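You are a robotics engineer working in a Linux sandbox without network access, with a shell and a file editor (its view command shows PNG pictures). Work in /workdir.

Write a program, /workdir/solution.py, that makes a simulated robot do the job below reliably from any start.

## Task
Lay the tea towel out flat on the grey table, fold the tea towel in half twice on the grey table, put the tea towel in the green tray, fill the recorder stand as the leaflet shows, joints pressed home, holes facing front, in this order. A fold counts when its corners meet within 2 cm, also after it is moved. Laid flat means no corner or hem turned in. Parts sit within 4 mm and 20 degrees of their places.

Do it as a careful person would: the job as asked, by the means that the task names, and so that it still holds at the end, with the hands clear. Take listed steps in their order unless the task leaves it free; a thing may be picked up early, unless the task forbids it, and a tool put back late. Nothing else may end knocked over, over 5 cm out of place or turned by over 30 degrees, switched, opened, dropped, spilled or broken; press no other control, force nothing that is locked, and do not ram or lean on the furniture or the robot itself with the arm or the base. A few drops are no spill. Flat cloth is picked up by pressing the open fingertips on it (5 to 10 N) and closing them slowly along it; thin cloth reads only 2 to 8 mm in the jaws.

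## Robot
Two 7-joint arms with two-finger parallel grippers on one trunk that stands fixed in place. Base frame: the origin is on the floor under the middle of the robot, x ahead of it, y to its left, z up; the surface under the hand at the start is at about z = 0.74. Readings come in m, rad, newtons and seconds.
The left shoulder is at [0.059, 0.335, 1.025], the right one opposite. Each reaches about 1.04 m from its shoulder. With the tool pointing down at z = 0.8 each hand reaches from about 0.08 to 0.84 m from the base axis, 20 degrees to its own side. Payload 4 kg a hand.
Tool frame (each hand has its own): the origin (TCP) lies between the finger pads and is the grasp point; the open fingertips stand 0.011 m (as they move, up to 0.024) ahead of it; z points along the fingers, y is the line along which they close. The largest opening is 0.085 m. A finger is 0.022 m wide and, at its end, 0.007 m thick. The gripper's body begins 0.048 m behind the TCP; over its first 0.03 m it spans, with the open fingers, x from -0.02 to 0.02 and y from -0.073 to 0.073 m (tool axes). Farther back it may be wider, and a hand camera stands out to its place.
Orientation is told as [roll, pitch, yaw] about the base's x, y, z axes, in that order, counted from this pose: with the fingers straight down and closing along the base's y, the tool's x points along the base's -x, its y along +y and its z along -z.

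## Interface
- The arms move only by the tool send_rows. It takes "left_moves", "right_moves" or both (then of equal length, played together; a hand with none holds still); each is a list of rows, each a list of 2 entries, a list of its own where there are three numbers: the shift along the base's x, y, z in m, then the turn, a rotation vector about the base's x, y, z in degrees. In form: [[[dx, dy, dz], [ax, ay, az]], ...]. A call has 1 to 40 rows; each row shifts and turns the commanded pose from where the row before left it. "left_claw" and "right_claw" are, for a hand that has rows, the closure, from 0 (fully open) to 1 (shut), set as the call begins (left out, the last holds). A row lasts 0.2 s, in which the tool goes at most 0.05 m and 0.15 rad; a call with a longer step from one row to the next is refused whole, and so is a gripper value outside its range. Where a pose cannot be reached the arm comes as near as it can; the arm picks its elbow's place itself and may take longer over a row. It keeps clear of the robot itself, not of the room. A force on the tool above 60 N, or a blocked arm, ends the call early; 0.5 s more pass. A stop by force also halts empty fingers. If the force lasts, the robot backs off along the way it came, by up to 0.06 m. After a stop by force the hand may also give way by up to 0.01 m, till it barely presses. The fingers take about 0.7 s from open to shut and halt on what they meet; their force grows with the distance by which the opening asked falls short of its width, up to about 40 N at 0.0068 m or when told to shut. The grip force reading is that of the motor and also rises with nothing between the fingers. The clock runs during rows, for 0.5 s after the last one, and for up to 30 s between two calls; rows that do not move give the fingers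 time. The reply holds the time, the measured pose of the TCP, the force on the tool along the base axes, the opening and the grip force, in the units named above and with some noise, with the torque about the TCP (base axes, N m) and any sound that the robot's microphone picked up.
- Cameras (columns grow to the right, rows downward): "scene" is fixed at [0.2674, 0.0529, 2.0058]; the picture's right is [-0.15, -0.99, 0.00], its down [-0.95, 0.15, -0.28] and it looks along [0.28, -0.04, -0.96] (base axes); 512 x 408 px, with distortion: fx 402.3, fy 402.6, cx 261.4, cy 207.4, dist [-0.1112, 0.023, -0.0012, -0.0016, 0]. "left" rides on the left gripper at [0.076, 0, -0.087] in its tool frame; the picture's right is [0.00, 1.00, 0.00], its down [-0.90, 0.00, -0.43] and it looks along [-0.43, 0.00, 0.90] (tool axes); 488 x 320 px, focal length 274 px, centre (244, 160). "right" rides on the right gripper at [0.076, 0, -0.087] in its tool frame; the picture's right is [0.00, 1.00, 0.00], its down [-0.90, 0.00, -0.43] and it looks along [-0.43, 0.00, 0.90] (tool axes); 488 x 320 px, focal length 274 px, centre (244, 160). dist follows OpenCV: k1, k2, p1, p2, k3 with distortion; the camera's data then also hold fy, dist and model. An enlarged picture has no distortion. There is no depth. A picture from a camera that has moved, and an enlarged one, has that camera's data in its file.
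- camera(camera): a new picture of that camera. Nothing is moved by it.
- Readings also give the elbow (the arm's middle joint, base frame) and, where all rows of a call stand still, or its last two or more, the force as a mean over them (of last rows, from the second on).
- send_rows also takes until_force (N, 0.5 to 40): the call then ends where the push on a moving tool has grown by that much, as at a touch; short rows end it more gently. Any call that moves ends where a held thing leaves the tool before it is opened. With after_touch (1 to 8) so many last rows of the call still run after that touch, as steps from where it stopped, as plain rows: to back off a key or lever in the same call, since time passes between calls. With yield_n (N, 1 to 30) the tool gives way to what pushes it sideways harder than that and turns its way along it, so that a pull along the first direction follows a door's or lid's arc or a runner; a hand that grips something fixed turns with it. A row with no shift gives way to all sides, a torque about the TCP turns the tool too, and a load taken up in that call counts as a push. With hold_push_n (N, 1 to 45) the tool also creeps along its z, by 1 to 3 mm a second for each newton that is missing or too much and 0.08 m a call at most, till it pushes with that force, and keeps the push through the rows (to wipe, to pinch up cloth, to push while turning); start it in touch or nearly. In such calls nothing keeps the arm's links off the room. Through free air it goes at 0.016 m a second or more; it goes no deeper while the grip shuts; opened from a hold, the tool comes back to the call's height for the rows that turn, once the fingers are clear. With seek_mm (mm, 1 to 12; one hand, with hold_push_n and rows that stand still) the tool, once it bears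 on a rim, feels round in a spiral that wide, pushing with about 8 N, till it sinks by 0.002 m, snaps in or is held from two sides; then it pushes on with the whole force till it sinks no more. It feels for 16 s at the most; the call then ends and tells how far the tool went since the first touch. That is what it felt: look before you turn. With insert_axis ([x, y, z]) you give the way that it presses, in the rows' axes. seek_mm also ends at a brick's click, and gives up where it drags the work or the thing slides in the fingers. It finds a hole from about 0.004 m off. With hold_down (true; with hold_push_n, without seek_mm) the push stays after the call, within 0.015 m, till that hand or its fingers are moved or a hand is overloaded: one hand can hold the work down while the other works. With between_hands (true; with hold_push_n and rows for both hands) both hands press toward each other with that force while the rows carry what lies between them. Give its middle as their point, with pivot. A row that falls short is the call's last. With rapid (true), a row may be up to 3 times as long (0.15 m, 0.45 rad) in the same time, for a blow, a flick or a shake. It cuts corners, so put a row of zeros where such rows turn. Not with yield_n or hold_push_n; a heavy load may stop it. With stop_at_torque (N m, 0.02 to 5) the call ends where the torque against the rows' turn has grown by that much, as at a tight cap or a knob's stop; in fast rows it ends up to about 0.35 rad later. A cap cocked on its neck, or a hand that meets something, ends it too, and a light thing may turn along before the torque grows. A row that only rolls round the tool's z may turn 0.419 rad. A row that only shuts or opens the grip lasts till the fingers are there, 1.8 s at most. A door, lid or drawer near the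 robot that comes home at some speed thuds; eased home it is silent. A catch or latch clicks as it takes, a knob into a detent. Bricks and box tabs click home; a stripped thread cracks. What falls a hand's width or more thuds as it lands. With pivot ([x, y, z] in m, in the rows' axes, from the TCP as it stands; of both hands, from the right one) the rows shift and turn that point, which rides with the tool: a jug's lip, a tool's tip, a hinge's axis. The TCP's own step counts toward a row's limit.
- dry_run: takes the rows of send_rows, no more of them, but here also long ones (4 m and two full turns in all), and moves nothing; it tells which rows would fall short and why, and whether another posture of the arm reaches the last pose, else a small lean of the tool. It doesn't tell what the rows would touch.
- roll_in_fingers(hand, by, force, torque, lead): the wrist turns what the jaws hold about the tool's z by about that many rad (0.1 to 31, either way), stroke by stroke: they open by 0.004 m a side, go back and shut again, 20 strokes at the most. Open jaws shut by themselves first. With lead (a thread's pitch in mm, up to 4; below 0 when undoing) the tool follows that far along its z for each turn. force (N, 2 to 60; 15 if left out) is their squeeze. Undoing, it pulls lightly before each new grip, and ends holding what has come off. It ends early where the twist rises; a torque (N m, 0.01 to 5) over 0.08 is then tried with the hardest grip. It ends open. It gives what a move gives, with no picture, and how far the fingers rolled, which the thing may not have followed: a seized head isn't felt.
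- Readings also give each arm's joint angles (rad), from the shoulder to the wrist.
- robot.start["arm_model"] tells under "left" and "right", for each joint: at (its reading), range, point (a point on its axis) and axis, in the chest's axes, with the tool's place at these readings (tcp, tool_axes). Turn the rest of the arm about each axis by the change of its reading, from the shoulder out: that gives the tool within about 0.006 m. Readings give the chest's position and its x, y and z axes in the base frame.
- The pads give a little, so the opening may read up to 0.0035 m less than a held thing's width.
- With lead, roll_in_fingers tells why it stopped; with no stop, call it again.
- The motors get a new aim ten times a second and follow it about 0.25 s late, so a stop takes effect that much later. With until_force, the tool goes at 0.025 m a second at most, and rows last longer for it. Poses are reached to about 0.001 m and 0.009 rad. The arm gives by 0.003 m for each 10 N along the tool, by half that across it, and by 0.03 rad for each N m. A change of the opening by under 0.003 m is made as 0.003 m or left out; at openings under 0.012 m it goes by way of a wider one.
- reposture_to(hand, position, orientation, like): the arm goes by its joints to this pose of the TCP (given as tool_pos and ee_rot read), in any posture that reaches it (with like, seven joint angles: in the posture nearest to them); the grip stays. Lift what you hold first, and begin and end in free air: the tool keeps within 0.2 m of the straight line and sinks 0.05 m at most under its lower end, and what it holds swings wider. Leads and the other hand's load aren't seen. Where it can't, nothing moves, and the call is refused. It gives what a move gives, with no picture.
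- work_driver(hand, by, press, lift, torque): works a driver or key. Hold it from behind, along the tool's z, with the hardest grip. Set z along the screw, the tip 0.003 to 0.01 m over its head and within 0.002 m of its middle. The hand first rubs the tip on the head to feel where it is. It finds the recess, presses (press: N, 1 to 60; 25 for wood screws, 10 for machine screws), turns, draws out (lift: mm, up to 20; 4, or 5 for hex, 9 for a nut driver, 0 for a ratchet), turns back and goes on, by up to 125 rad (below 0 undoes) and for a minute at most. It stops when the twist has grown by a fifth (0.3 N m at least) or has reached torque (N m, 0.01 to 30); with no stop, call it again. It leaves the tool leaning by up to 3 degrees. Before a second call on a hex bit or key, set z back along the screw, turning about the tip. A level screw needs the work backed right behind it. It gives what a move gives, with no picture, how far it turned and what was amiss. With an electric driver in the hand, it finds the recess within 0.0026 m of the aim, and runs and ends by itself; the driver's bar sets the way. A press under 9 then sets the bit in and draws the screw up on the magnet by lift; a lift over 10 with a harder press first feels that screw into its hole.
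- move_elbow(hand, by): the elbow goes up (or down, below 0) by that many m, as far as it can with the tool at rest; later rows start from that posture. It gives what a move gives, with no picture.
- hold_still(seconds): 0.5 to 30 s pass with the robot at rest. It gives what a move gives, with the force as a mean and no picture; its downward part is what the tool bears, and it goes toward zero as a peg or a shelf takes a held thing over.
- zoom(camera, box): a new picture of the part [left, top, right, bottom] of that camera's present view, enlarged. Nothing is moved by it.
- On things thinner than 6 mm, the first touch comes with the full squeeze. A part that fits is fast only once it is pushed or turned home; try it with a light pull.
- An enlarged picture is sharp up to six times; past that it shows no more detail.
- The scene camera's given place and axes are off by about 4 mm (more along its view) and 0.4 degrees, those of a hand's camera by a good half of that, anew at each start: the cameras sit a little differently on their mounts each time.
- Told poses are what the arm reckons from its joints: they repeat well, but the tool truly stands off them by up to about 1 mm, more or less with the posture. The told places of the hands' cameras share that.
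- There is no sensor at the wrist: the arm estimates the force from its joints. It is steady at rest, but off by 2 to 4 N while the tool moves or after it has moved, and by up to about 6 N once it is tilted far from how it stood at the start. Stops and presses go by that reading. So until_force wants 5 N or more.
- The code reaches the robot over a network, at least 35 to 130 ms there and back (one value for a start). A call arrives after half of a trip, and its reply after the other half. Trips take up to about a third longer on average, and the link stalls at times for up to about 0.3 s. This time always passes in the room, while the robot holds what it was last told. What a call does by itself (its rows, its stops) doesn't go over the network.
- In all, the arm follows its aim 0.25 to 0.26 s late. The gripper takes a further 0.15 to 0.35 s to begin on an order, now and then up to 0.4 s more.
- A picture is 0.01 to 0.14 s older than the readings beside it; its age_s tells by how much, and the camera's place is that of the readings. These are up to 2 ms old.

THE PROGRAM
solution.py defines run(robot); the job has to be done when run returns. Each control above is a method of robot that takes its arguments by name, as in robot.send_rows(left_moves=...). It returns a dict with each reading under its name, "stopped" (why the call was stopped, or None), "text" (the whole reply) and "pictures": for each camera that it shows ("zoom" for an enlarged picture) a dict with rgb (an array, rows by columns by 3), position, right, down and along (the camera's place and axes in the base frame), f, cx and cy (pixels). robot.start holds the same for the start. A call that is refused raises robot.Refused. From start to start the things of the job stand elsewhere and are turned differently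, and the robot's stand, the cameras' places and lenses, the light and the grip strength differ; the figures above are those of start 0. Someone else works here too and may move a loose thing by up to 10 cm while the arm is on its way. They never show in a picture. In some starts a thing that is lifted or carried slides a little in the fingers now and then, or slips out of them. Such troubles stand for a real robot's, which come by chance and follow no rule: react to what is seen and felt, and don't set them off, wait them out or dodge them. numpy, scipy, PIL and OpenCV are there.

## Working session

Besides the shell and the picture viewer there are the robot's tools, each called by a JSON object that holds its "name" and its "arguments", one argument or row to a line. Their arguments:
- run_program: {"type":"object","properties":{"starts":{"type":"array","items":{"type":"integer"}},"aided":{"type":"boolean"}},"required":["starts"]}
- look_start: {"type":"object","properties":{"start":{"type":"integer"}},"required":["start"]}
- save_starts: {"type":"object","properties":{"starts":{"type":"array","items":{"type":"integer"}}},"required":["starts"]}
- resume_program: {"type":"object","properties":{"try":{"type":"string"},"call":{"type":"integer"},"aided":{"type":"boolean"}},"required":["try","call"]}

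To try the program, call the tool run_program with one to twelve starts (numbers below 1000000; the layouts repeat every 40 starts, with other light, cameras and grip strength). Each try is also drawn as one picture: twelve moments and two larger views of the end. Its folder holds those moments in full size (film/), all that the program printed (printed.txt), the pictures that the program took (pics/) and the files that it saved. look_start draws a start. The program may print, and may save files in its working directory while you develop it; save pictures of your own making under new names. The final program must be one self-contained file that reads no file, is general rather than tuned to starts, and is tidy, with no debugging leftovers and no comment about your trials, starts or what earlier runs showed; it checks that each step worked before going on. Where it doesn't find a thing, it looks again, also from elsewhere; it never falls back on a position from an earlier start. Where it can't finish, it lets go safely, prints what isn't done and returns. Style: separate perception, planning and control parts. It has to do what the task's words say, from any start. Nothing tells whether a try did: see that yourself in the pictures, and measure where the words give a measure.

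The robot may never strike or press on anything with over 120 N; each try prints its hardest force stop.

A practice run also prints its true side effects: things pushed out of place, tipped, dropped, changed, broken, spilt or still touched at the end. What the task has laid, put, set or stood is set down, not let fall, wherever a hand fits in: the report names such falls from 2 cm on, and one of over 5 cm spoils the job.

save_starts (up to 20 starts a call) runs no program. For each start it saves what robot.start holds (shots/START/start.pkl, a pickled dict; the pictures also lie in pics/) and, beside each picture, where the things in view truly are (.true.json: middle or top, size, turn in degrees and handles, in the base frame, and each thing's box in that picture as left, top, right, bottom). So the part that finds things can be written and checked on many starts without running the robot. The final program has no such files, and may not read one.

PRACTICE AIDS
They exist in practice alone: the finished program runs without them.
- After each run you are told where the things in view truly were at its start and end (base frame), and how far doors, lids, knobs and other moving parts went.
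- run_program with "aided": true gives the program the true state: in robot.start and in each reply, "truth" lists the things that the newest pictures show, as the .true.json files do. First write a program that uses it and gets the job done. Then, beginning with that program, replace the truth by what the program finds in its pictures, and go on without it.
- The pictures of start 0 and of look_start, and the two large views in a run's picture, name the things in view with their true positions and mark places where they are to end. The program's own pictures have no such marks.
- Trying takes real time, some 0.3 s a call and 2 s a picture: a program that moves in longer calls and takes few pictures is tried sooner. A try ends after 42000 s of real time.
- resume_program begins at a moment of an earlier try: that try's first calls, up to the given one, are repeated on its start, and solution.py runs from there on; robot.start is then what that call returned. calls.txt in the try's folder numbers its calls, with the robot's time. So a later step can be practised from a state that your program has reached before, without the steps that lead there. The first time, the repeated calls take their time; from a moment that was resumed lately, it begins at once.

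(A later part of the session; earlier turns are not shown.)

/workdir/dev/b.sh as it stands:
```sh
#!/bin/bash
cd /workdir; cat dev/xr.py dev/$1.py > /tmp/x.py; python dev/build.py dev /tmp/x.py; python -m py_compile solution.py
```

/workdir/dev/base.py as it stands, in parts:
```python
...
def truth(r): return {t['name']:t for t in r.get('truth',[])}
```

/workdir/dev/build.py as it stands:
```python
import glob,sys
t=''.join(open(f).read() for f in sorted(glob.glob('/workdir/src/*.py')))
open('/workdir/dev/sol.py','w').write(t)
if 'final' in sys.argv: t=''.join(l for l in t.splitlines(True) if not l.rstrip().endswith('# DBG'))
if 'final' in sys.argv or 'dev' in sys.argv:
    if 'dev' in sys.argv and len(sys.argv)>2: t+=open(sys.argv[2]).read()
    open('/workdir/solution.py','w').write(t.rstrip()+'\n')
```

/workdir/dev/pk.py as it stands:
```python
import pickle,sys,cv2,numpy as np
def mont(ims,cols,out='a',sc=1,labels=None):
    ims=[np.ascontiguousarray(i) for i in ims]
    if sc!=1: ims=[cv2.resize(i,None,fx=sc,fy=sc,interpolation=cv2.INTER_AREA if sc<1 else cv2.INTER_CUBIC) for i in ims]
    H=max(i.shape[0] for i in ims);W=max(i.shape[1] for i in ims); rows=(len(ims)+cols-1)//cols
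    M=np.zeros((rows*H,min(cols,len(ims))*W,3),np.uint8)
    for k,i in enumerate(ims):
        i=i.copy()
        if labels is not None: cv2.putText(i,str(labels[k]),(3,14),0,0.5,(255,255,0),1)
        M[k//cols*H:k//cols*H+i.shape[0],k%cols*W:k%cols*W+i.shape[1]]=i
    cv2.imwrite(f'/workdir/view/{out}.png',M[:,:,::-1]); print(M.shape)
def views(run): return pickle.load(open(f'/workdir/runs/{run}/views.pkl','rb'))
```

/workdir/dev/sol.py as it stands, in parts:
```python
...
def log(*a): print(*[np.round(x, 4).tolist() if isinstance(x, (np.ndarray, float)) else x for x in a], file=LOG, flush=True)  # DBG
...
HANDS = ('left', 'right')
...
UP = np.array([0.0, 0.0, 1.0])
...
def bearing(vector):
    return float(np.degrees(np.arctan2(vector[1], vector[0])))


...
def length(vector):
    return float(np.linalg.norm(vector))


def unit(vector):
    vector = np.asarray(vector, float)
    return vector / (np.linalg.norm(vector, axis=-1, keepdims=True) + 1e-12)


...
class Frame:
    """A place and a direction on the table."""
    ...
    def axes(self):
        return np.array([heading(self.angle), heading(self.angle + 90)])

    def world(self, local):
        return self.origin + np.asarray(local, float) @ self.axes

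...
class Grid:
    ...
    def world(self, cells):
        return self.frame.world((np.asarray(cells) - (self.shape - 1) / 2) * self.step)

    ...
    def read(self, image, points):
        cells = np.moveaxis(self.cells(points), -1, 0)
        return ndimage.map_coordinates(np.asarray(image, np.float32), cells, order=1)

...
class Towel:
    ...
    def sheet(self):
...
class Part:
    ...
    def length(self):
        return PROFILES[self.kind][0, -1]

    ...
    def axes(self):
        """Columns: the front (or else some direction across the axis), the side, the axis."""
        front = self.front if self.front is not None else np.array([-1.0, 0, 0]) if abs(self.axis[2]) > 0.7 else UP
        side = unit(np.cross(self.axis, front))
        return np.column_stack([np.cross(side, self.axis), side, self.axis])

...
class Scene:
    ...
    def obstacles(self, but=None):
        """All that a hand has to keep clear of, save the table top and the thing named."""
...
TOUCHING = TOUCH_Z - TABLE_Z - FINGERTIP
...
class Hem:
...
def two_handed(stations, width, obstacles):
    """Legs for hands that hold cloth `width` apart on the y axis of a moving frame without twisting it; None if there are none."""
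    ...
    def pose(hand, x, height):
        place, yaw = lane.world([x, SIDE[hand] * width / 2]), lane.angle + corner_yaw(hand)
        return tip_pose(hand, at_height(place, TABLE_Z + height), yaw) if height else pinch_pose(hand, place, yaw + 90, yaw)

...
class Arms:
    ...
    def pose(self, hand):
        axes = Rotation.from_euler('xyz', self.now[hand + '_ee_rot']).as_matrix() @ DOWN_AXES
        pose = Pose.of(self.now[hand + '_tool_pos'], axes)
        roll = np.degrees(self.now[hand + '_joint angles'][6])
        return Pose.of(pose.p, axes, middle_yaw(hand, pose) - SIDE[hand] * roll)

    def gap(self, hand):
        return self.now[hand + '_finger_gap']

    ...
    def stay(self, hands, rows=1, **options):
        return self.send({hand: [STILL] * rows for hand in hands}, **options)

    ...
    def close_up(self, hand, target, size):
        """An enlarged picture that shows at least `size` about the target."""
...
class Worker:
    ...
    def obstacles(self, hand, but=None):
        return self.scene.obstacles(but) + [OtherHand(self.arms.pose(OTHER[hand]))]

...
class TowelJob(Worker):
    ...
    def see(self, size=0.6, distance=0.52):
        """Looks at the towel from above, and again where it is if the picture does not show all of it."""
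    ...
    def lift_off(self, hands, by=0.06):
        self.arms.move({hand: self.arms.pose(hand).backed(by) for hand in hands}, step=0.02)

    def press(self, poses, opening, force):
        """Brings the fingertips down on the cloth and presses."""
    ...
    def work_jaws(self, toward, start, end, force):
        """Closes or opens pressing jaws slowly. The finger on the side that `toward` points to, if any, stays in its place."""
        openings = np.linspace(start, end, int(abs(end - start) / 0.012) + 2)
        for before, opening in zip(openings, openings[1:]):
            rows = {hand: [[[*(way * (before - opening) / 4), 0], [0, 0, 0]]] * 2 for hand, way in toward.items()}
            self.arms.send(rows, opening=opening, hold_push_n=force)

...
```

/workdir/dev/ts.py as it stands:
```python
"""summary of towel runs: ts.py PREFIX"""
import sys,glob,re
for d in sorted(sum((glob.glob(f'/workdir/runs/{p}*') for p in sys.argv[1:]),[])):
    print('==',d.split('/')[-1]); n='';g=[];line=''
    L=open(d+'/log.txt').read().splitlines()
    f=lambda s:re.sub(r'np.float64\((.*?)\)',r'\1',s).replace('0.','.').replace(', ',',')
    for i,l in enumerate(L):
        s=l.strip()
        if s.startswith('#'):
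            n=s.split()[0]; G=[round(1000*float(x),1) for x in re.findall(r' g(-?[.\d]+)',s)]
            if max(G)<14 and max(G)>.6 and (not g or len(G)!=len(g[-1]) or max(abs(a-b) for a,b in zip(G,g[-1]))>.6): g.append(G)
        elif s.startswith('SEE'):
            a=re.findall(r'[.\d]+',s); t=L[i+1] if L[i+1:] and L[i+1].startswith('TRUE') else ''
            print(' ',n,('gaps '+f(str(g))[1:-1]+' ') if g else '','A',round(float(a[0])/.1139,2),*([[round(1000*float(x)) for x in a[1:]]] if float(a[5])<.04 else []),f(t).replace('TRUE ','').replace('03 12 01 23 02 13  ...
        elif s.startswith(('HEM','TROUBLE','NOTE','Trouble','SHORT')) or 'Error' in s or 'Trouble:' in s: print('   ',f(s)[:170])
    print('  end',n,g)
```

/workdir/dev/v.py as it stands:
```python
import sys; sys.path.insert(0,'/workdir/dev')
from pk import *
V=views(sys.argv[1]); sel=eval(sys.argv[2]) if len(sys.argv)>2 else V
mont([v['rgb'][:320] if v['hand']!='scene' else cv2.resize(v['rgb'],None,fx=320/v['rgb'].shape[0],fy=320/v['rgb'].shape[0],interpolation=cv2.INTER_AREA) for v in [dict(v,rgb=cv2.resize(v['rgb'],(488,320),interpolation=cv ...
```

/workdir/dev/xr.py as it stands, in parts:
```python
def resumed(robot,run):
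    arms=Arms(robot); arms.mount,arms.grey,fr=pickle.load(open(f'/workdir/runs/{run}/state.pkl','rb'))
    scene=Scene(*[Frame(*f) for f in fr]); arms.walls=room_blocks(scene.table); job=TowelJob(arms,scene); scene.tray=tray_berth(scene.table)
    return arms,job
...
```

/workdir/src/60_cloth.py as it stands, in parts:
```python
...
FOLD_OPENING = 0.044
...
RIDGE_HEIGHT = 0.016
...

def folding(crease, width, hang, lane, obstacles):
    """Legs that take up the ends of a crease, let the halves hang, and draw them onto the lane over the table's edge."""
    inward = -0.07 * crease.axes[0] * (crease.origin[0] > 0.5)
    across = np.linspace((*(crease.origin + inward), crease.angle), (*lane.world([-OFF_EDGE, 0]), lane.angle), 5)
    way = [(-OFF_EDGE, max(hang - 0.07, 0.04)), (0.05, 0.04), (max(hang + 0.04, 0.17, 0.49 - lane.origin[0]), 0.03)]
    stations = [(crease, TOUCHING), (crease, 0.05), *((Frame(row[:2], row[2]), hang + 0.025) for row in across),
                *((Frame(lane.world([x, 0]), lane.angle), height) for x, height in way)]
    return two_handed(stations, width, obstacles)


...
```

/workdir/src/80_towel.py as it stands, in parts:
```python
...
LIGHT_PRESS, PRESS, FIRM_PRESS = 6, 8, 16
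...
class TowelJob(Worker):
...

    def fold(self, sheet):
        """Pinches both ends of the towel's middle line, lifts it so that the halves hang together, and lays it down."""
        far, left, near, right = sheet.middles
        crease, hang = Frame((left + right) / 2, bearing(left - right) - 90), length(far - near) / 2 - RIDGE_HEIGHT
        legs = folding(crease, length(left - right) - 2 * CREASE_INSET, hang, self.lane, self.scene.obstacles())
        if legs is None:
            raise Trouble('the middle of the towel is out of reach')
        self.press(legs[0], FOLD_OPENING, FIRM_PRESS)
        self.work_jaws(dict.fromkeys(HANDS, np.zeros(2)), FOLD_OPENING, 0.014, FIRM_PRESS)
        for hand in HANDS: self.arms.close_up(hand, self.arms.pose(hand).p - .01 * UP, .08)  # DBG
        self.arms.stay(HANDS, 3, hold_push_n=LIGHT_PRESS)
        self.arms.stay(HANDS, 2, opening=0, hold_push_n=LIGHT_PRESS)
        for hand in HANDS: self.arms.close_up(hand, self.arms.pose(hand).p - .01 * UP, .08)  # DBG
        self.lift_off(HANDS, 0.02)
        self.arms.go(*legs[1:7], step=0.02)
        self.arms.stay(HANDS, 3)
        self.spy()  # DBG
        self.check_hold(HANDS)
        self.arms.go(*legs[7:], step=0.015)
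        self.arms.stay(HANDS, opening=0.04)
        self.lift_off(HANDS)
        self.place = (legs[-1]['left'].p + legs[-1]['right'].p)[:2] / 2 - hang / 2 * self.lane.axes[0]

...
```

View /workdir/view/a.png

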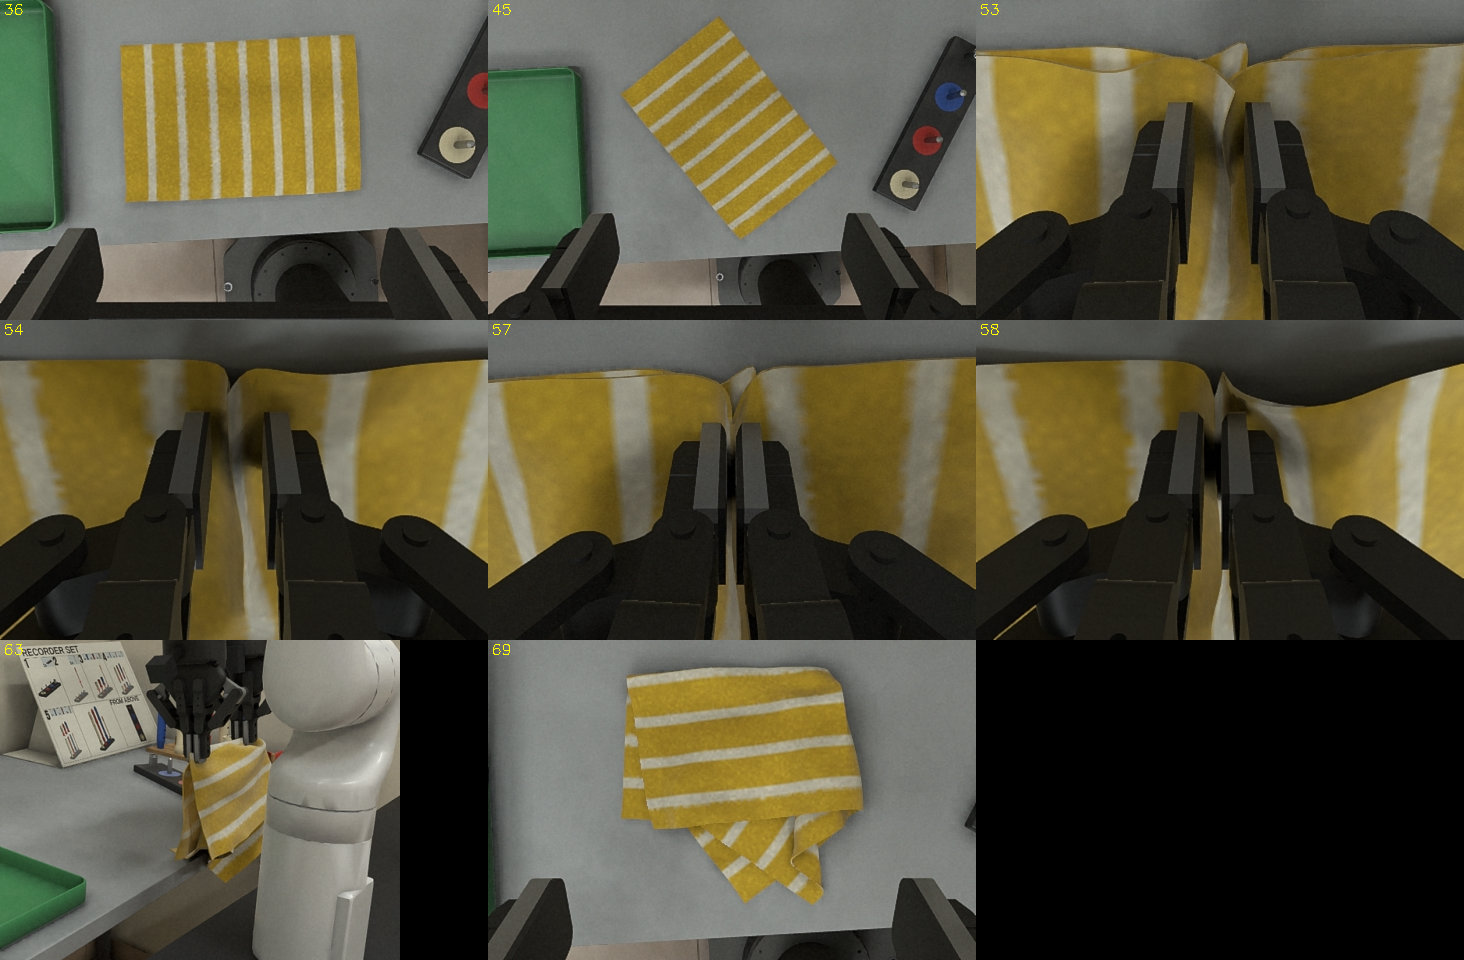

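```bash
cd /workdir && cat >> dev/xr.py <<'E'
def trial(job,row,opening,stages,inset=.022,off=0):
    arms=job.arms; s=job.see(.5).sheet(); far,l,near,r=s.middles
    cr=Frame((l+r)/2,bearing(l-r)-90); cr=Frame(cr.world([row*length(far-near)/18+off,0]),cr.angle)
    leg=two_handed([(cr,TOUCHING)],length(l-r)-2*inset,job.scene.obstacles())[0]
    C0=np.array(arms.truth['tea towel']['own_corners'])[:,:2]@cr.axes[0]; out=[]
    def note(): out.append(([round(1000*arms.gap(h),1) for h in HANDS],(1000*(np.array(arms.truth['tea towel']['own_corners'])[:,:2]@cr.axes[0]-C0)).round().astype(int).tolist()))
    job.press(leg,opening,stages[0][1]); o=opening
    for k,(to,f) in enumerate(stages):
        if k: arms.close_up('left',arms.pose('left').p-.01*UP,.07); arms.stay(HANDS,3,hold_push_n=f)
        job.work_jaws(dict.fromkeys(HANDS,np.zeros(2)),o,to,f); o=to; note()
    arms.close_up('left',arms.pose('left').p-.01*UP,.07)
    log('NOTE',row,opening,stages,'offset',round(1000*(C0[0]-C0[3]+C0[1]-C0[2])/2,1),out)
    job.work_jaws(dict.fromkeys(HANDS,np.zeros(2)),.01,opening+.004,8); job.lift_off(HANDS)
E
cat > dev/x4.py <<'E'
def test(robot):
    arms,job=resumed(robot,'036_start36'); L=job.lane; job.place=L.world([.2,0]); arms.watch=1
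    trial(job,0,.044,[(.030,16),(0,4)])
    trial(job,4,.038,[(.024,16),(0,4)])
    trial(job,-4,.070,[(.046,16),(0,5)])
    job.see(.5)
E
dev/b.sh x4
```

```text
(no output)
```

{"name": "resume_program", "arguments": {
  "try": "064_start36",
  "call": 151,
  "aided": true
}}

```text
start 36: the program ran to its end; ended at 476 s after 66 calls; force stops 0; side effects: none; picture: runs/065_start36/film.png
truly, at the start (base frame, m): tea towel middle [0.486, 0.074, 0.757], its own corners [[0.389, 0.022, 0.755], [0.453, 0.073, 0.741], [0.649, 0.028, 0.761], [0.46, 0.207, 0.741]], 30% lying open; grey table top [0.593, 0.044, 0.74], turned -87.0 degrees; towel tray top [0.472, 0.345, 0.744], turned -96.0 degrees; recorder stand middle [0.474, -0.141, 0.765], turned -117.0 degrees; cleaning rod middle [0.668, -0.444, 0.855], turned -98.0 degrees; cream foot joint middle [0.485, -0.354, 0.781], turned -98.0 degrees; red foot joint middle [0.431, -0.485, 0.754], turned 161.0 degrees; blue foot joint middle [0.422, -0.345, 0.781], turned -98.0 degrees; cream middle joint middle [0.538, -0.431, 0.835], turned -98.0 degrees; cream head joint middle [0.612, -0.373, 0.811], turned -98.0 degrees; red middle joint middle [0.602, -0.44, 0.835], turned -98.0 degrees; red head joint middle [0.548, -0.364, 0.811], turned -98.0 degrees; blue middle joint middle [0.675, -0.382, 0.835], turned -98.0 degrees; blue head joint middle [0.475, -0.422, 0.811], turned -98.0 degrees; drying board middle [0.543, -0.397, 0.759], turned -98.0 degrees; green tray middle [0.472, 0.345, 0.755], turned -96.0 degrees
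truly, at the end (base frame, m): tea towel middle [0.463, 0.175, 0.744], its own corners [[0.491, 0.332, 0.747], [0.307, 0.159, 0.744], [0.307, 0.158, 0.741], [0.495, 0.331, 0.741]], 45% lying open; grey table top [0.593, 0.044, 0.74], turned -87.0 degrees; towel tray top [0.413, 0.511, 0.744], turned -87.0 degrees; recorder stand middle [0.474, -0.141, 0.765], turned -117.0 degrees; cleaning rod middle [0.668, -0.444, 0.855], turned -98.0 degrees; cream foot joint middle [0.485, -0.354, 0.781], turned -98.0 degrees; red foot joint middle [0.431, -0.485, 0.754], turned 161.0 degrees; blue foot joint middle [0.422, -0.345, 0.781], turned -98.0 degrees; cream middle joint middle [0.538, -0.431, 0.835], turned -98.0 degrees; cream head joint middle [0.612, -0.373, 0.811], turned -98.0 degrees; red middle joint middle [0.602, -0.44, 0.835], turned -98.0 degrees; red head joint middle [0.548, -0.364, 0.811], turned -98.0 degrees; blue middle joint middle [0.675, -0.382, 0.835], turned -98.0 degrees; blue head joint middle [0.475, -0.422, 0.811], turned -98.0 degrees; drying board middle [0.543, -0.397, 0.759], turned -98.0 degrees
```

```bash
cd /workdir && python dev/ts.py 065 && python dev/v.py 065_start36 'V[1:]' 3 .9
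```

```text
== 065_start36
  #2  A 0.51 [194, 296, 192, 297, 3, 3] open .51 top .747 [5,4,294,293,295,292]
    NOTE 0 .044 [(.03,16),(0,4)] offset 1.7 [([3.0,3.0],[-8,10,8,-7]),([4.5,3.5],[-17,17,15,-16])]
  #22 gaps [9.2,1.5],[4.5,3.5]  A 0.5 [194, 291, 193, 294, 3, 1] open .51 top .748 [6,4,287,289,290,286]
    NOTE 4 .038 [(.024,16),(0,4)] offset 2.0 [([24.0,24.0],[-6,5,5,-5]),([5.3,1.5],[-19,7,7,-19])]
  #41 gaps [8.5,6.7],[5.3,1.5]  A 0.48 [193, 278, 195, 279, 4, 2] open .49 top .756 [6,5,274,277,277,273]
    NOTE -4 .07 [(.046,16),(0,5)] offset 2.0 [([45.2,46.5],[0,14,14,1]),([4.5,4.5],[-26,32,35,-21])]
  #65 gaps [12.0,12.0],[4.5,4.5]  A 0.44 [195, 255, 192, 264, 3, 0] open .45 top .769 [7,3,252,255,253,254]
  end #65 []
(864, 1317, 3)
```

View /workdir/view/a.png

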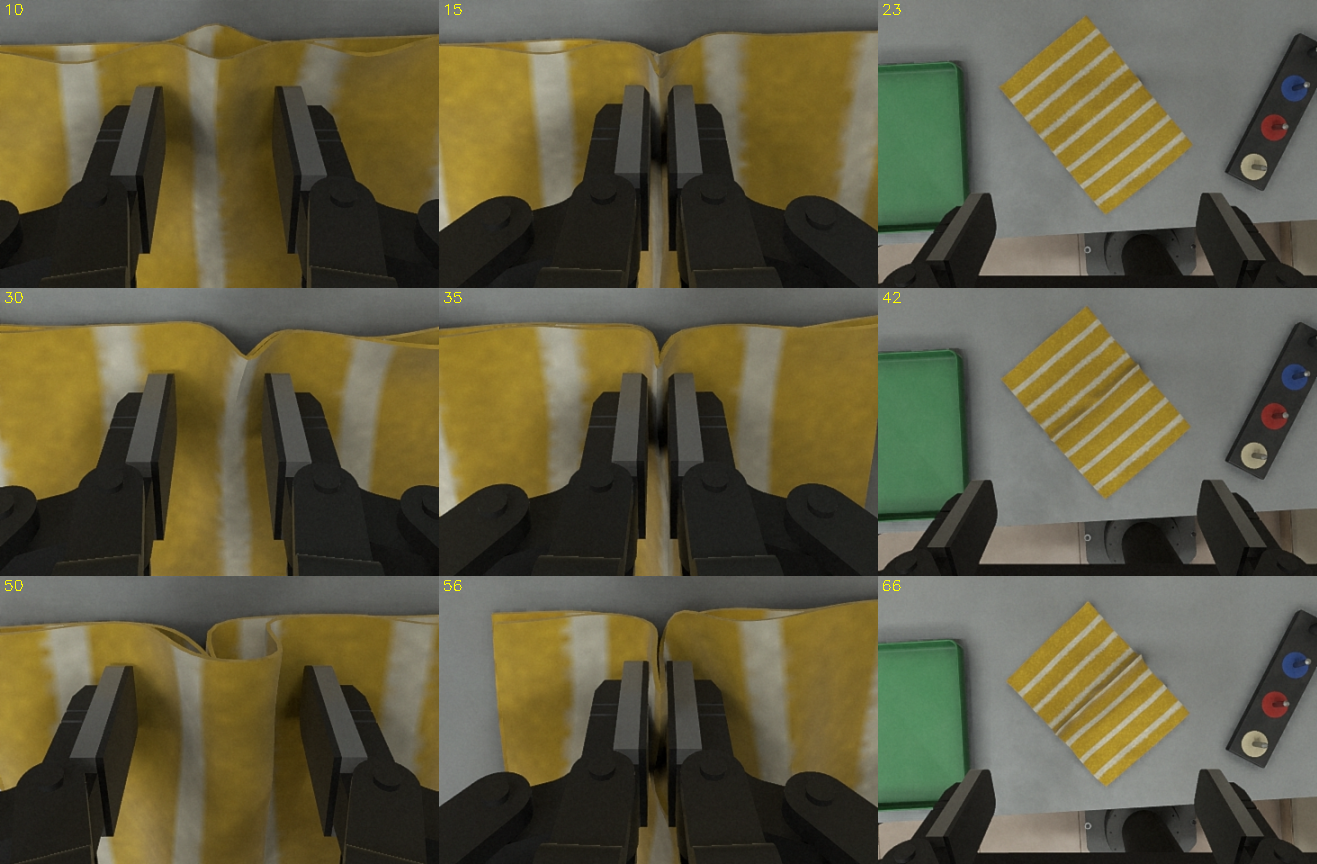

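```bash
cd /workdir && cat dev/ed.py && python - <<'E'
import sys; sys.path.insert(0,'dev')
from ed import *
import re
p='src/80_towel.py'; s=open(p).read()
s=s.replace("def fold(self, sheet):","def fold(self, sheet, opening=FOLD_OPENING, firm=FIRM_PRESS, until=0.03, ridge=RIDGE_HEIGHT, drop=0.03):")
s=s.replace("length(far - near) / 2 - RIDGE_HEIGHT","length(far - near) / 2 - ridge")
s=s.replace("hang, self.lane, self.scene.obstacles())","hang, self.lane, self.scene.obstacles(), drop)")
s=s.replace("self.press(legs[0], FOLD_OPENING, FIRM_PRESS)","self.press(legs[0], opening, firm)")
s=s.replace("FOLD_OPENING, 0.014, FIRM_PRESS)","opening, until, firm)")
s=s.replace("        self.arms.stay(HANDS, 2, opening=0, hold_push_n=LIGHT_PRESS)\n","        self.work_jaws(dict.fromkeys(HANDS, np.zeros(2)), until, 0, LIGHT_PRESS)\n")
open(p,'w').write(s)
p='src/60_cloth.py'; s=open(p).read()
s=s.replace("def folding(crease, width, hang, lane, obstacles):","def folding(crease, width, hang, lane, obstacles, drop=0.03):").replace("0.49 - lane.origin[0]), 0.03)]","0.49 - lane.origin[0]), drop)]")
open(p,'w').write(s)
E
cat > dev/x4.py <<'E'
def test(robot):
    arms,job=resumed(robot,'036_start36'); L=job.lane; job.place=L.world([.2,0]); arms.watch=1
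    job.fold(job.see(.5).sheet(),.074,13,.046,.032,.042); job.see(.3,.45)
E
dev/b.sh x4
```

```text
def sub(f,a,b,n=1):
    import glob
    f=glob.glob('/workdir/src/'+f+'*')[0]; t=open(f).read(); assert t.count(a)>=1 and (n==0 or t.count(a)==n),(f,t.count(a),a[:60]); open(f,'w').write(t.replace(a,b))
def between(f,a,b,new):
    import glob
    f=glob.glob('/workdir/src/'+f+'*')[0]; t=open(f).read(); i=t.index(a); j=t.index(b,i+1) if b else len(t); open(f,'w').write(t[:i]+new+t[j:])
```

{"name": "resume_program", "arguments": {
  "try": "064_start36",
  "call": 151,
  "aided": true
}}

```text
start 36: the program ran to its end; ended at 392 s after 30 calls; force stops 0; side effects: none; picture: runs/066_start36/film.png
truly, at the start (base frame, m): tea towel middle [0.486, 0.074, 0.757], its own corners [[0.389, 0.022, 0.755], [0.453, 0.073, 0.741], [0.649, 0.028, 0.761], [0.46, 0.207, 0.741]], 30% lying open; grey table top [0.593, 0.044, 0.74], turned -87.0 degrees; towel tray top [0.472, 0.345, 0.744], turned -96.0 degrees; recorder stand middle [0.474, -0.141, 0.765], turned -117.0 degrees; cleaning rod middle [0.668, -0.444, 0.855], turned -98.0 degrees; cream foot joint middle [0.485, -0.354, 0.781], turned -98.0 degrees; red foot joint middle [0.431, -0.485, 0.754], turned 161.0 degrees; blue foot joint middle [0.422, -0.345, 0.781], turned -98.0 degrees; cream middle joint middle [0.538, -0.431, 0.835], turned -98.0 degrees; cream head joint middle [0.612, -0.373, 0.811], turned -98.0 degrees; red middle joint middle [0.602, -0.44, 0.835], turned -98.0 degrees; red head joint middle [0.548, -0.364, 0.811], turned -98.0 degrees; blue middle joint middle [0.675, -0.382, 0.835], turned -98.0 degrees; blue head joint middle [0.475, -0.422, 0.811],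 turned -98.0 degrees; drying board middle [0.543, -0.397, 0.759], turned -98.0 degrees; green tray middle [0.472, 0.345, 0.755], turned -96.0 degrees
truly, at the end (base frame, m): tea towel middle [0.469, 0.174, 0.744], its own corners [[0.398, 0.271, 0.741], [0.389, 0.251, 0.748], [0.388, 0.251, 0.746], [0.392, 0.266, 0.744]], 26% lying open; grey table top [0.593, 0.044, 0.74], turned -87.0 degrees; towel tray top [0.413, 0.511, 0.744], turned -87.0 degrees; recorder stand middle [0.474, -0.141, 0.765], turned -117.0 degrees; cleaning rod middle [0.668, -0.444, 0.855], turned -98.0 degrees; cream foot joint middle [0.485, -0.354, 0.781], turned -98.0 degrees; red foot joint middle [0.431, -0.485, 0.754], turned 161.0 degrees; blue foot joint middle [0.422, -0.345, 0.781], turned -98.0 degrees; cream middle joint middle [0.538, -0.431, 0.835], turned -98.0 degrees; cream head joint middle [0.612, -0.373, 0.811], turned -98.0 degrees; red middle joint middle [0.602, -0.44, 0.835], turned -98.0 degrees; red head joint middle [0.548, -0.364, 0.811], turned -98.0 degrees; blue middle joint middle [0.675, -0.382, 0.835], turned -98.0 degrees; blue head joint middle [0.475, -0.422, 0.811], turned -98.0 degrees; drying board middle [0.543, -0.397, 0.759], turned -98.0 degrees
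```

```bash
cd /workdir && python dev/ts.py 066 && python dev/v.py 066_start36 'V[1:]' 3 .9; grep " C " runs/066*/log.txt | tail -18
```

```text
== 066_start36
  #2  A 0.51 [194, 296, 192, 297, 3, 4] open .51 top .747 [5,4,294,293,295,292]
  #29 gaps [11.5,9.2],[4.5,4.5],[4.5,3.5]  A 0.25 [194, 136, 210, 142, 9, 0] open .26 top .765 [8,2,23,15,22,15]
  end #29 []
(576, 1317, 3)
      C [[522, 345, 6], [295, 158, 5], [294, 157, 1], [521, 343, 1], 0.747]
      C [[522, 345, 6], [296, 159, 5], [294, 158, 1], [521, 343, 1], 0.747]
      C [[513, 341, 6], [303, 165, 5], [301, 163, 1], [513, 339, 1], 0.756]
      C [[514, 341, 6], [305, 166, 5], [304, 164, 1], [513, 338, 1], 0.757]
      C [[510, 338, 6], [309, 168, 5], [307, 166, 1], [509, 335, 1], 0.76]
      C [[511, 337, 6], [309, 168, 5], [307, 166, 1], [510, 335, 1], 0.762]
      C [[505, 334, 6], [312, 173, 5], [310, 170, 1], [504, 331, 1], 0.765]
      C [[500, 329, 6], [317, 175, 5], [315, 173, 1], [500, 327, 1], 0.769]
      C [[498, 327, 6], [321, 178, 5], [319, 175, 1], [497, 325, 1], 0.77]
      C [[498, 327, 6], [323, 175, 5], [321, 173, 1], [497, 325, 1], 0.771]
      C [[499, 325, 6], [326, 175, 5], [324, 173, 1], [498, 323, 1], 0.789]
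      C [[250, 262, 22], [220, 242, 25], [228, 243, 21], [235, 259, 20], 0.907]
      C [[261, 261, 24], [229, 243, 24], [236, 244, 21], [243, 260, 21], 0.907]
      C [[397, 271, 1], [386, 251, 9], [388, 251, 6], [392, 266, 4], 0.808]
      C [[398, 271, 1], [387, 251, 8], [388, 251, 6], [392, 266, 4], 0.794]
      C [[398, 271, 1], [389, 251, 8], [388, 251, 6], [392, 266, 4], 0.765]
      C [[398, 271, 1], [389, 251, 8], [388, 251, 6], [392, 266, 4], 0.765]
      C [[398, 271, 1], [389, 251, 8], [388, 251, 6], [392, 266, 4], 0.765]
```

View /workdir/view/a.png

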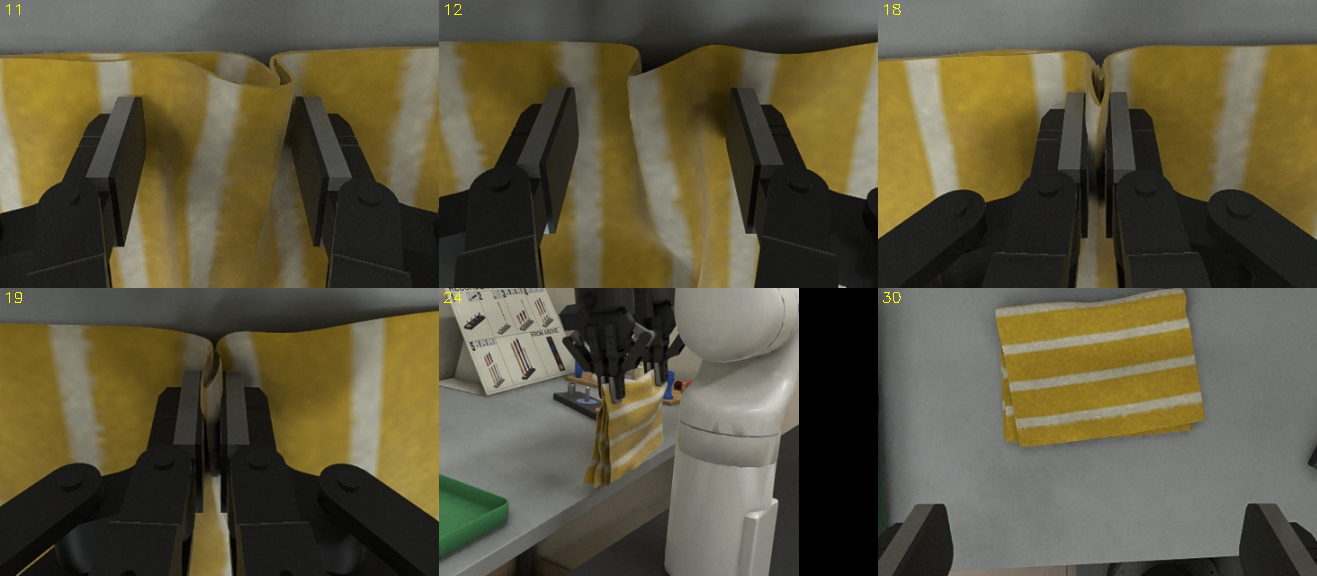

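```bash
cd /workdir; cat > dev/x4.py <<'E'
def test(robot):
    arms,job=resumed(robot,'036_start36'); L=job.lane; job.place=L.world([.2,0]); arms.watch=1
    job.fold(job.see(.5).sheet()); job.see(.3,.45)
E
dev/b.sh x4; grep -n -A22 "def .*stripe" dev/src_centreline/30_towel.py | sed -n 1,70p; cat src/10_picture.py
```

```text
73:    def on_stripe(self, place, angle):
74-        """The middle of the stripe that is nearest to a place, along a line across the stripes."""
75-        line = Frame(place, angle).world(np.stack(np.meshgrid(np.arange(-0.019, 0.019, 0.0005), np.arange(-0.008, 0.009, 0.002)), -1))
76-        white = np.clip(0.6 - self.grid.read(self.yellow, line), 0, 1)
77-        return (line * white[..., None]).sum((0, 1)) / white.sum() if white.sum() > 20 else place
78-
79-    def corner_match(self, frame, turn, reach):
80-        """How like a flat corner with its first stripe the cloth looks, up to `reach` from the tip; 1 at best.
81-
82-        The frame points inward from the tip; `turn` is 1 where a short hem ends, going anticlockwise, and -1 where it begins.
83-        """
84-        steps = np.arange(-0.011, reach, 0.002)
85-        along, across = np.meshgrid(steps, steps, indexing='ij')
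86-        inside = (along > 0) & (across > 0)
87-        off_stripe = np.abs(across - STRIPE_FROM_HEM) - STRIPE_WIDTH / 2
88-        yellow = self.grid.read(self.yellow, Frame(frame.origin, frame.angle - 45 * turn).world(np.stack([along, turn * across], -1)))
89-        near_tip = along + across < 0.024
90-        faults = [1 - yellow[inside & (off_stripe > 0.001)].mean(), 1 - yellow[inside & near_tip].mean(),
91-                  yellow[inside & (off_stripe < -0.001)].mean(), yellow[across < 0].mean(), yellow[along < 0].mean()]
92-        return 1 - float(np.dot(faults, [1, 0.5, 0.5, 1, 1]))
93-
94-    def raised(self, place):
95-        """The point on the line of sight through a place at which both pictures show the same cloth."""
--
126:    def stripe_ends(self):
127-        """1 at each place of the outline where a stripe runs out, and below 0 where one runs along it."""
128-        along = unit(np.roll(self.outline, -6, 0) - np.roll(self.outline, 6, 0))
129-        white = self.grid.read(self.yellow, self.outline + 0.004 * along[:, ::-1] * [-1, 1]) < 0.5
130-        marks = np.zeros(len(white))
131-        for run, in ndimage.find_objects(ndimage.label(white)[0]):
132-            size = (run.stop - run.start) * self.grid.step
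133-            marks[(run.start + run.stop) // 2] = float(size > 0.003) if size < 0.022 else -size / 0.04
134-        return marks
135-
136-    def hems(self):
137-        """Pairs of tips, anticlockwise, the most like the ends of a short hem first."""
138-        tips, marks, pairs = self.tips(), self.stripe_ends(), []
139-        corners = {(i, turn): self.corner(self.outline[i], inward, turn) for i, inward in tips for turn in (-1, 1)}
140-        for (i, _), (j, _) in itertools.permutations(tips, 2):
141-            first, last = corners[i, -1], corners[j, 1]
142-            between = np.arange(i, i + (j - i) % len(marks)) % len(marks)
143-            way, chord = cv2.arcLength(self.outline[between][::5].astype(np.float32), False), length(first.tip - last.tip)
144-            if 0.15 < chord < 0.32:
145-                merit = first.sharp + last.sharp - 0.2 * abs(marks[between].sum() - STRIPES) - 10 * max(0, way - 0.31)
146-                pairs.append((merit, first, last))
147-        return sorted(pairs, key=lambda pair: -pair[0])
148-
# ============================================================================
# Perception
# ============================================================================

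PICTURE_SIZE = np.array([488, 320])
FOCAL = 274.0


class Picture:
    """A hand camera's picture, with the camera's place corrected by its mount error."""

    def __init__(self, data, mount=np.zeros(6), grey=None):
        self.data = data
        self.rgb = np.asarray(data['rgb'])
        told = np.array([data['right'], data['down'], data['along']], float)
        self.position = np.array(data['position'], float) + mount[:3] @ told
        self.axes = Rotation.from_rotvec(mount[3:]).as_matrix() @ told
        self.f = float(data['f'])
        self.centre = np.array([data['cx'], data['cy']], float) - 0.5
        self.tones = tones(self.rgb, grey) if grey is not None else None
        self.maps = {}

    def like(self, colour):
        if colour not in self.maps:
            self.maps[colour] = likeness(colour, self.tones)
        return self.maps[colour]

    def pixels(self, points):
        seen = (np.asarray(points, float) - self.position) @ self.axes.T
        return self.centre + self.f * seen[..., :2] / np.maximum(seen[..., 2:], 1e-3)

    def rays(self, pixels):
        return unit(at_height((np.asarray(pixels, float) - self.centre) / self.f, 1.0) @ self.axes)

    def on_plane(self, pixels, z):
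        rays = self.rays(pixels)
        return self.position + rays * ((z - self.position[2]) / rays[..., 2:])

    def shows(self, pixels):
        """Which pixels lie in the picture and clear of the open fingers."""
        inside = ((pixels >= 1) & (pixels <= np.array(self.rgb.shape[1::-1]) - 2)).all(-1)
        side, down = np.moveaxis((pixels - self.centre) / self.f, -1, 0)
        return inside & ~((np.abs(side) > 0.32) & (down > 0.11))

    def sample(self, image, points):
        """The image's values at a two-dimensional array of points, and which of them are seen."""
        pixels = self.pixels(points).astype(np.float32)
        values = cv2.remap(image.astype(np.float32), pixels[..., 0], pixels[..., 1], cv2.INTER_LINEAR,
                           borderMode=cv2.BORDER_REPLICATE)
        return values, self.shows(pixels)


class Grid:
    """A raster on the table; rows run along the frame's x, columns along its y."""

    def __init__(self, frame, size, step):
        self.frame, self.step = frame, step
        self.shape = np.round(np.asarray(size) / step).astype(int)
        self.points = self.world(np.stack(np.indices(self.shape), -1))

    def world(self, cells):
        return self.frame.world((np.asarray(cells) - (self.shape - 1) / 2) * self.step)

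    def cells(self, points):
        return self.frame.local(points) / self.step + (self.shape - 1) / 2

    def read(self, image, points):
        cells = np.moveaxis(self.cells(points), -1, 0)
        return ndimage.map_coordinates(np.asarray(image, np.float32), cells, order=1)

    def disc(self, diameter):
        size = int(diameter / self.step) // 2 * 2 + 1
        return cv2.getStructuringElement(cv2.MORPH_ELLIPSE, (size, size))


def log_colour(rgb):
    return np.log(cv2.GaussianBlur(rgb.astype(np.float32), (0, 0), 0.6) + 6)


def table_grey(pictures):
    """The commonest dull colour on the table top before the robot: this camera's rendering of its grey."""
    places = at_height(Grid(Frame(np.array([0.58, 0.0]), 0), (0.28, 0.9), 0.006).points, TABLE_Z)
    colours = np.concatenate([values[seen] for values, seen in (p.sample(log_colour(p.rgb), places) for p in pictures)])
    colours = colours[(np.ptp(colours, axis=1) < 0.4) & (colours[:, 1] > 3.8)]
    stretch = lambda c: np.stack([(c[:, 0] - c[:, 1]) * 4, (c[:, 2] - c[:, 1]) * 4, c[:, 1]], 1)
    everything = stretch(colours)
    counts = [(np.abs(everything - seed).max(1) < 0.12).sum() for seed in everything[::100]]
    return np.median(colours[np.abs(everything - everything[::100][np.argmax(counts)]).max(1) < 0.12], 0)


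def tones(rgb, grey):
    """Redness, blueness and brightness as logarithms, all zero on the grey table."""
    red, green, blue = np.moveaxis(log_colour(rgb) - grey, -1, 0)
    return np.stack([red - green, blue - green, green], -1).astype(np.float32)


def mount_error(pictures):
    """The shift and turn of a hand camera that make its views of the same details agree."""
    sift, found = cv2.SIFT_create(1500, contrastThreshold=0.02), []
    for picture in pictures:
        large = cv2.resize(cv2.cvtColor(picture.rgb, cv2.COLOR_RGB2GRAY), None, fx=2, fy=2,
                           interpolation=cv2.INTER_CUBIC)
        marks, looks = sift.detectAndCompute(large, None)
        pixels = (np.array([mark.pt for mark in marks]).reshape(-1, 2) - 0.75) / 2
        clear = picture.shows(pixels)
        found.append((pixels[clear], looks[clear]) if clear.sum() > 1 else None)
    pairs = []
    for i, j in itertools.combinations(range(len(pictures)), 2):
        if found[i] and found[j] and length(pictures[i].position - pictures[j].position) > 0.03:
            matches = [(a.queryIdx, a.trainIdx) for a, b in cv2.BFMatcher().knnMatch(found[i][1], found[j][1], 2)
                       if a.distance < 0.75 * b.distance]
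            first, second = np.array(matches, int).reshape(-1, 2).T
            pairs.append((i, j, found[i][0][first], found[j][0][second]))
    spread = np.repeat([0.003, np.radians(0.25)], 3)

    def misses(scaled):
        views = [Picture(p.data, scaled * spread) for p in pictures]
        out = []
        for i, j, first, second in pairs:
            a, b = views[i].rays(first), views[j].rays(second)
            base = unit(views[j].position - views[i].position)
            reach = np.hypot(np.linalg.norm(np.cross(a, base), axis=1), np.linalg.norm(np.cross(b, base), axis=1))
            out.append(np.cross(a, b) @ base / reach * FOCAL)
        return np.concatenate(out + [scaled * 0.3])

    scaled = np.zeros(6)
    for tolerance in (2.0, 0.7, 0.3):
        scaled = optimize.least_squares(misses, scaled, loss='cauchy', f_scale=tolerance).x
    log('mount', scaled * spread * np.repeat([1000, 57.3], 3), (np.abs(misses(scaled)) < .5).sum(), (np.abs(misses(0 * scaled)) < .5).sum(), len(misses(scaled)))  # DBG
    return scaled * spread
```

{"name": "resume_program", "arguments": {
  "try": "064_start36",
  "call": 151,
  "aided": true
}}

```text
start 36: the program ran to its end; ended at 390 s after 28 calls; force stops 0; side effects: none; picture: runs/067_start36/film.png
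truly, at the start (base frame, m): tea towel middle [0.486, 0.074, 0.757], its own corners [[0.389, 0.022, 0.755], [0.453, 0.073, 0.741], [0.649, 0.028, 0.761], [0.46, 0.207, 0.741]], 30% lying open; grey table top [0.593, 0.044, 0.74], turned -87.0 degrees; towel tray top [0.472, 0.345, 0.744], turned -96.0 degrees; recorder stand middle [0.474, -0.141, 0.765], turned -117.0 degrees; cleaning rod middle [0.668, -0.444, 0.855], turned -98.0 degrees; cream foot joint middle [0.485, -0.354, 0.781], turned -98.0 degrees; red foot joint middle [0.431, -0.485, 0.754], turned 161.0 degrees; blue foot joint middle [0.422, -0.345, 0.781], turned -98.0 degrees; cream middle joint middle [0.538, -0.431, 0.835], turned -98.0 degrees; cream head joint middle [0.612, -0.373, 0.811], turned -98.0 degrees; red middle joint middle [0.602, -0.44, 0.835], turned -98.0 degrees; red head joint middle [0.548, -0.364, 0.811], turned -98.0 degrees; blue middle joint middle [0.675, -0.382, 0.835], turned -98.0 degrees; blue head joint middle [0.475, -0.422, 0.811], turned -98.0 degrees; drying board middle [0.543, -0.397, 0.759], turned -98.0 degrees; green tray middle [0.472, 0.345, 0.755], turned -96.0 degrees
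truly, at the end (base frame, m): tea towel middle [0.426, 0.15, 0.75], its own corners [[0.366, 0.264, 0.741], [0.365, 0.251, 0.743], [0.312, 0.135, 0.742], [0.41, 0.186, 0.741]], 31% lying open; grey table top [0.593, 0.044, 0.74], turned -87.0 degrees; towel tray top [0.413, 0.511, 0.744], turned -87.0 degrees; recorder stand middle [0.474, -0.141, 0.765], turned -117.0 degrees; cleaning rod middle [0.668, -0.444, 0.855], turned -98.0 degrees; cream foot joint middle [0.485, -0.354, 0.781], turned -98.0 degrees; red foot joint middle [0.431, -0.485, 0.754], turned 161.0 degrees; blue foot joint middle [0.422, -0.345, 0.781], turned -98.0 degrees; cream middle joint middle [0.538, -0.431, 0.835], turned -98.0 degrees; cream head joint middle [0.612, -0.373, 0.811], turned -98.0 degrees; red middle joint middle [0.602, -0.44, 0.835], turned -98.0 degrees; red head joint middle [0.548, -0.364, 0.811], turned -98.0 degrees; blue middle joint middle [0.675, -0.382, 0.835], turned -98.0 degrees; blue head joint middle [0.475, -0.422, 0.811], turned -98.0 degrees; drying board middle [0.543, -0.397, 0.759], turned -98.0 degrees
```

```bash
cd /workdir && python dev/ts.py 067 && python dev/v.py 067_start36 'V[1:]' 3 .9; grep " C " runs/067*/log.txt | tail -14
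```

```text
== 067_start36
  #2  A 0.51 [194, 296, 192, 297, 3, 4] open .51 top .747 [5,4,294,293,295,292]
  #27 gaps [9.5,1.5],[2.5,4.5]  A 0.3 open .31 top .782 [89,127,13,110,139,79]
  end #27 []
(576, 1317, 3)
      C [[517, 344, 6], [301, 161, 5], [299, 160, 1], [517, 342, 1], 0.75]
      C [[515, 343, 5], [303, 164, 5], [301, 162, 1], [514, 340, 1], 0.753]
      C [[515, 342, 5], [303, 164, 5], [301, 162, 1], [515, 340, 1], 0.753]
      C [[512, 339, 6], [306, 167, 5], [304, 164, 1], [513, 337, 1], 0.758]
      C [[509, 335, 7], [309, 169, 5], [307, 166, 1], [515, 335, 1], 0.761]
      C [[510, 335, 7], [316, 162, 5], [315, 160, 1], [515, 335, 1], 0.762]
      C [[513, 334, 7], [316, 160, 5], [314, 157, 1], [518, 333, 1], 0.774]
      C [[255, 258, 24], [214, 238, 26], [259, 170, 0], [322, 182, 1], 0.91]
      C [[258, 259, 24], [215, 238, 25], [259, 170, 0], [322, 182, 1], 0.91]
      C [[366, 263, 1], [363, 249, 3], [314, 134, 5], [410, 186, 1], 0.783]
      C [[366, 264, 1], [363, 250, 3], [312, 135, 2], [410, 186, 1], 0.782]
      C [[366, 264, 1], [365, 251, 3], [312, 135, 2], [410, 186, 1], 0.782]
      C [[366, 264, 1], [365, 251, 3], [312, 135, 2], [410, 186, 1], 0.782]
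      C [[366, 264, 1], [365, 251, 3], [312, 135, 2], [410, 186, 1], 0.782]
```

View /workdir/view/a.png

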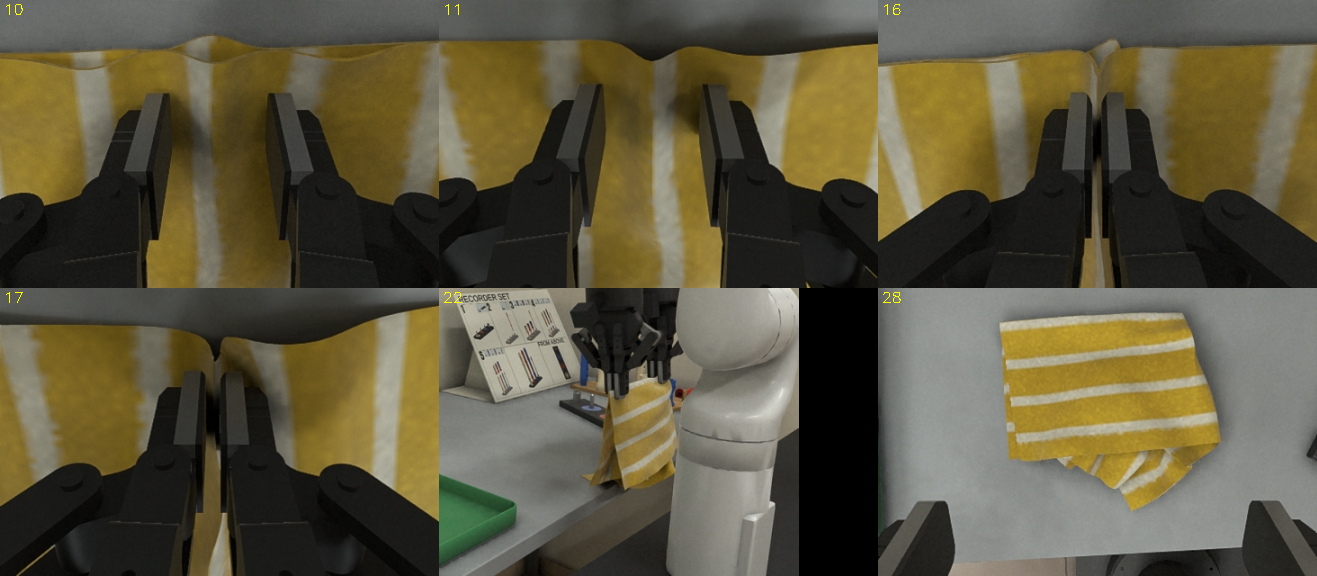

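```bash
cd /workdir; python - <<'E'
s=open('dev/xr.py').read(); s=s[:s.index('def trial')]
s+='''def trial(job,opening,stages,inset=.022,off=0,undo=True):
    arms=job.arms; s=job.see(.5).sheet(); far,l,near,r=s.middles
    cr=Frame((l+r)/2,bearing(l-r)-90); cr=Frame(cr.world([off,0]),cr.angle); opening-=max(0,.294-length(far-near))
    leg=two_handed([(cr,TOUCHING)],length(l-r)-2*inset,job.scene.obstacles())[0]
    C0=np.array(arms.truth['tea towel']['own_corners'])[:,:2]; out=[]
    def note():
        C=np.array(arms.truth['tea towel']['own_corners'])[:,:2]; v=unit((arms.pose('left').p-arms.pose('right').p)[:2])
        out.append(([round(1000*arms.gap(h),1) for h in HANDS],(1000*((C-C0)@cr.axes[0])).round().astype(int).tolist(),round(1000*(C[0]-C[1])@v)))
    job.press(leg,opening,stages[0][1]); o=opening
    for k,(to,f) in enumerate(stages):
        if k and f!=stages[k-1][1]: arms.stay(HANDS,3,hold_push_n=f) if f else job.lift_off(HANDS,.003+.0003*stages[k-1][1])
        job.work_jaws(dict.fromkeys(HANDS,np.zeros(2)),o,to,f) if f else arms.stay(HANDS,2,opening=0); o=to; note()
        if k in (0,len(stages)-1):
            for h in HANDS: arms.close_up(h,arms.pose(h).p-.01*UP,.08)
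    log('NOTE',opening,stages,out)
    if undo: job.work_jaws(dict.fromkeys(HANDS,np.zeros(2)),.01,opening+.006,12); job.lift_off(HANDS)
'''
open('dev/xr.py','w').write(s)
s=open('dev/ts.py').read().replace(".replace('0.','.')","").replace("f=lambda s:re.sub(r'np.float64\\((.*?)\\)',r'\\1',s)","f=lambda s:re.sub(r'(?<!\\d)0\\.','.',re.sub(r'np.float64\\((.*?)\\)',r'\\1',s))").replace('[:170]','[:200]'); open('dev/ts.py','w').write(s)
E
cat > dev/x4.py <<'E'
def test(robot):
    arms,job=resumed(robot,'036_start36'); L=job.lane; job.place=L.world([.2,0]); arms.watch=1
    trial(job,.070,[(.03,16),(.012,16),(0,16)])
    trial(job,.039,[(.022,12),(.012,12),(0,12)])
    trial(job,.070,[(.03,12),(.012,12),(0,0)],undo=False)
E
dev/b.sh x4
```

```text
(no output)
```

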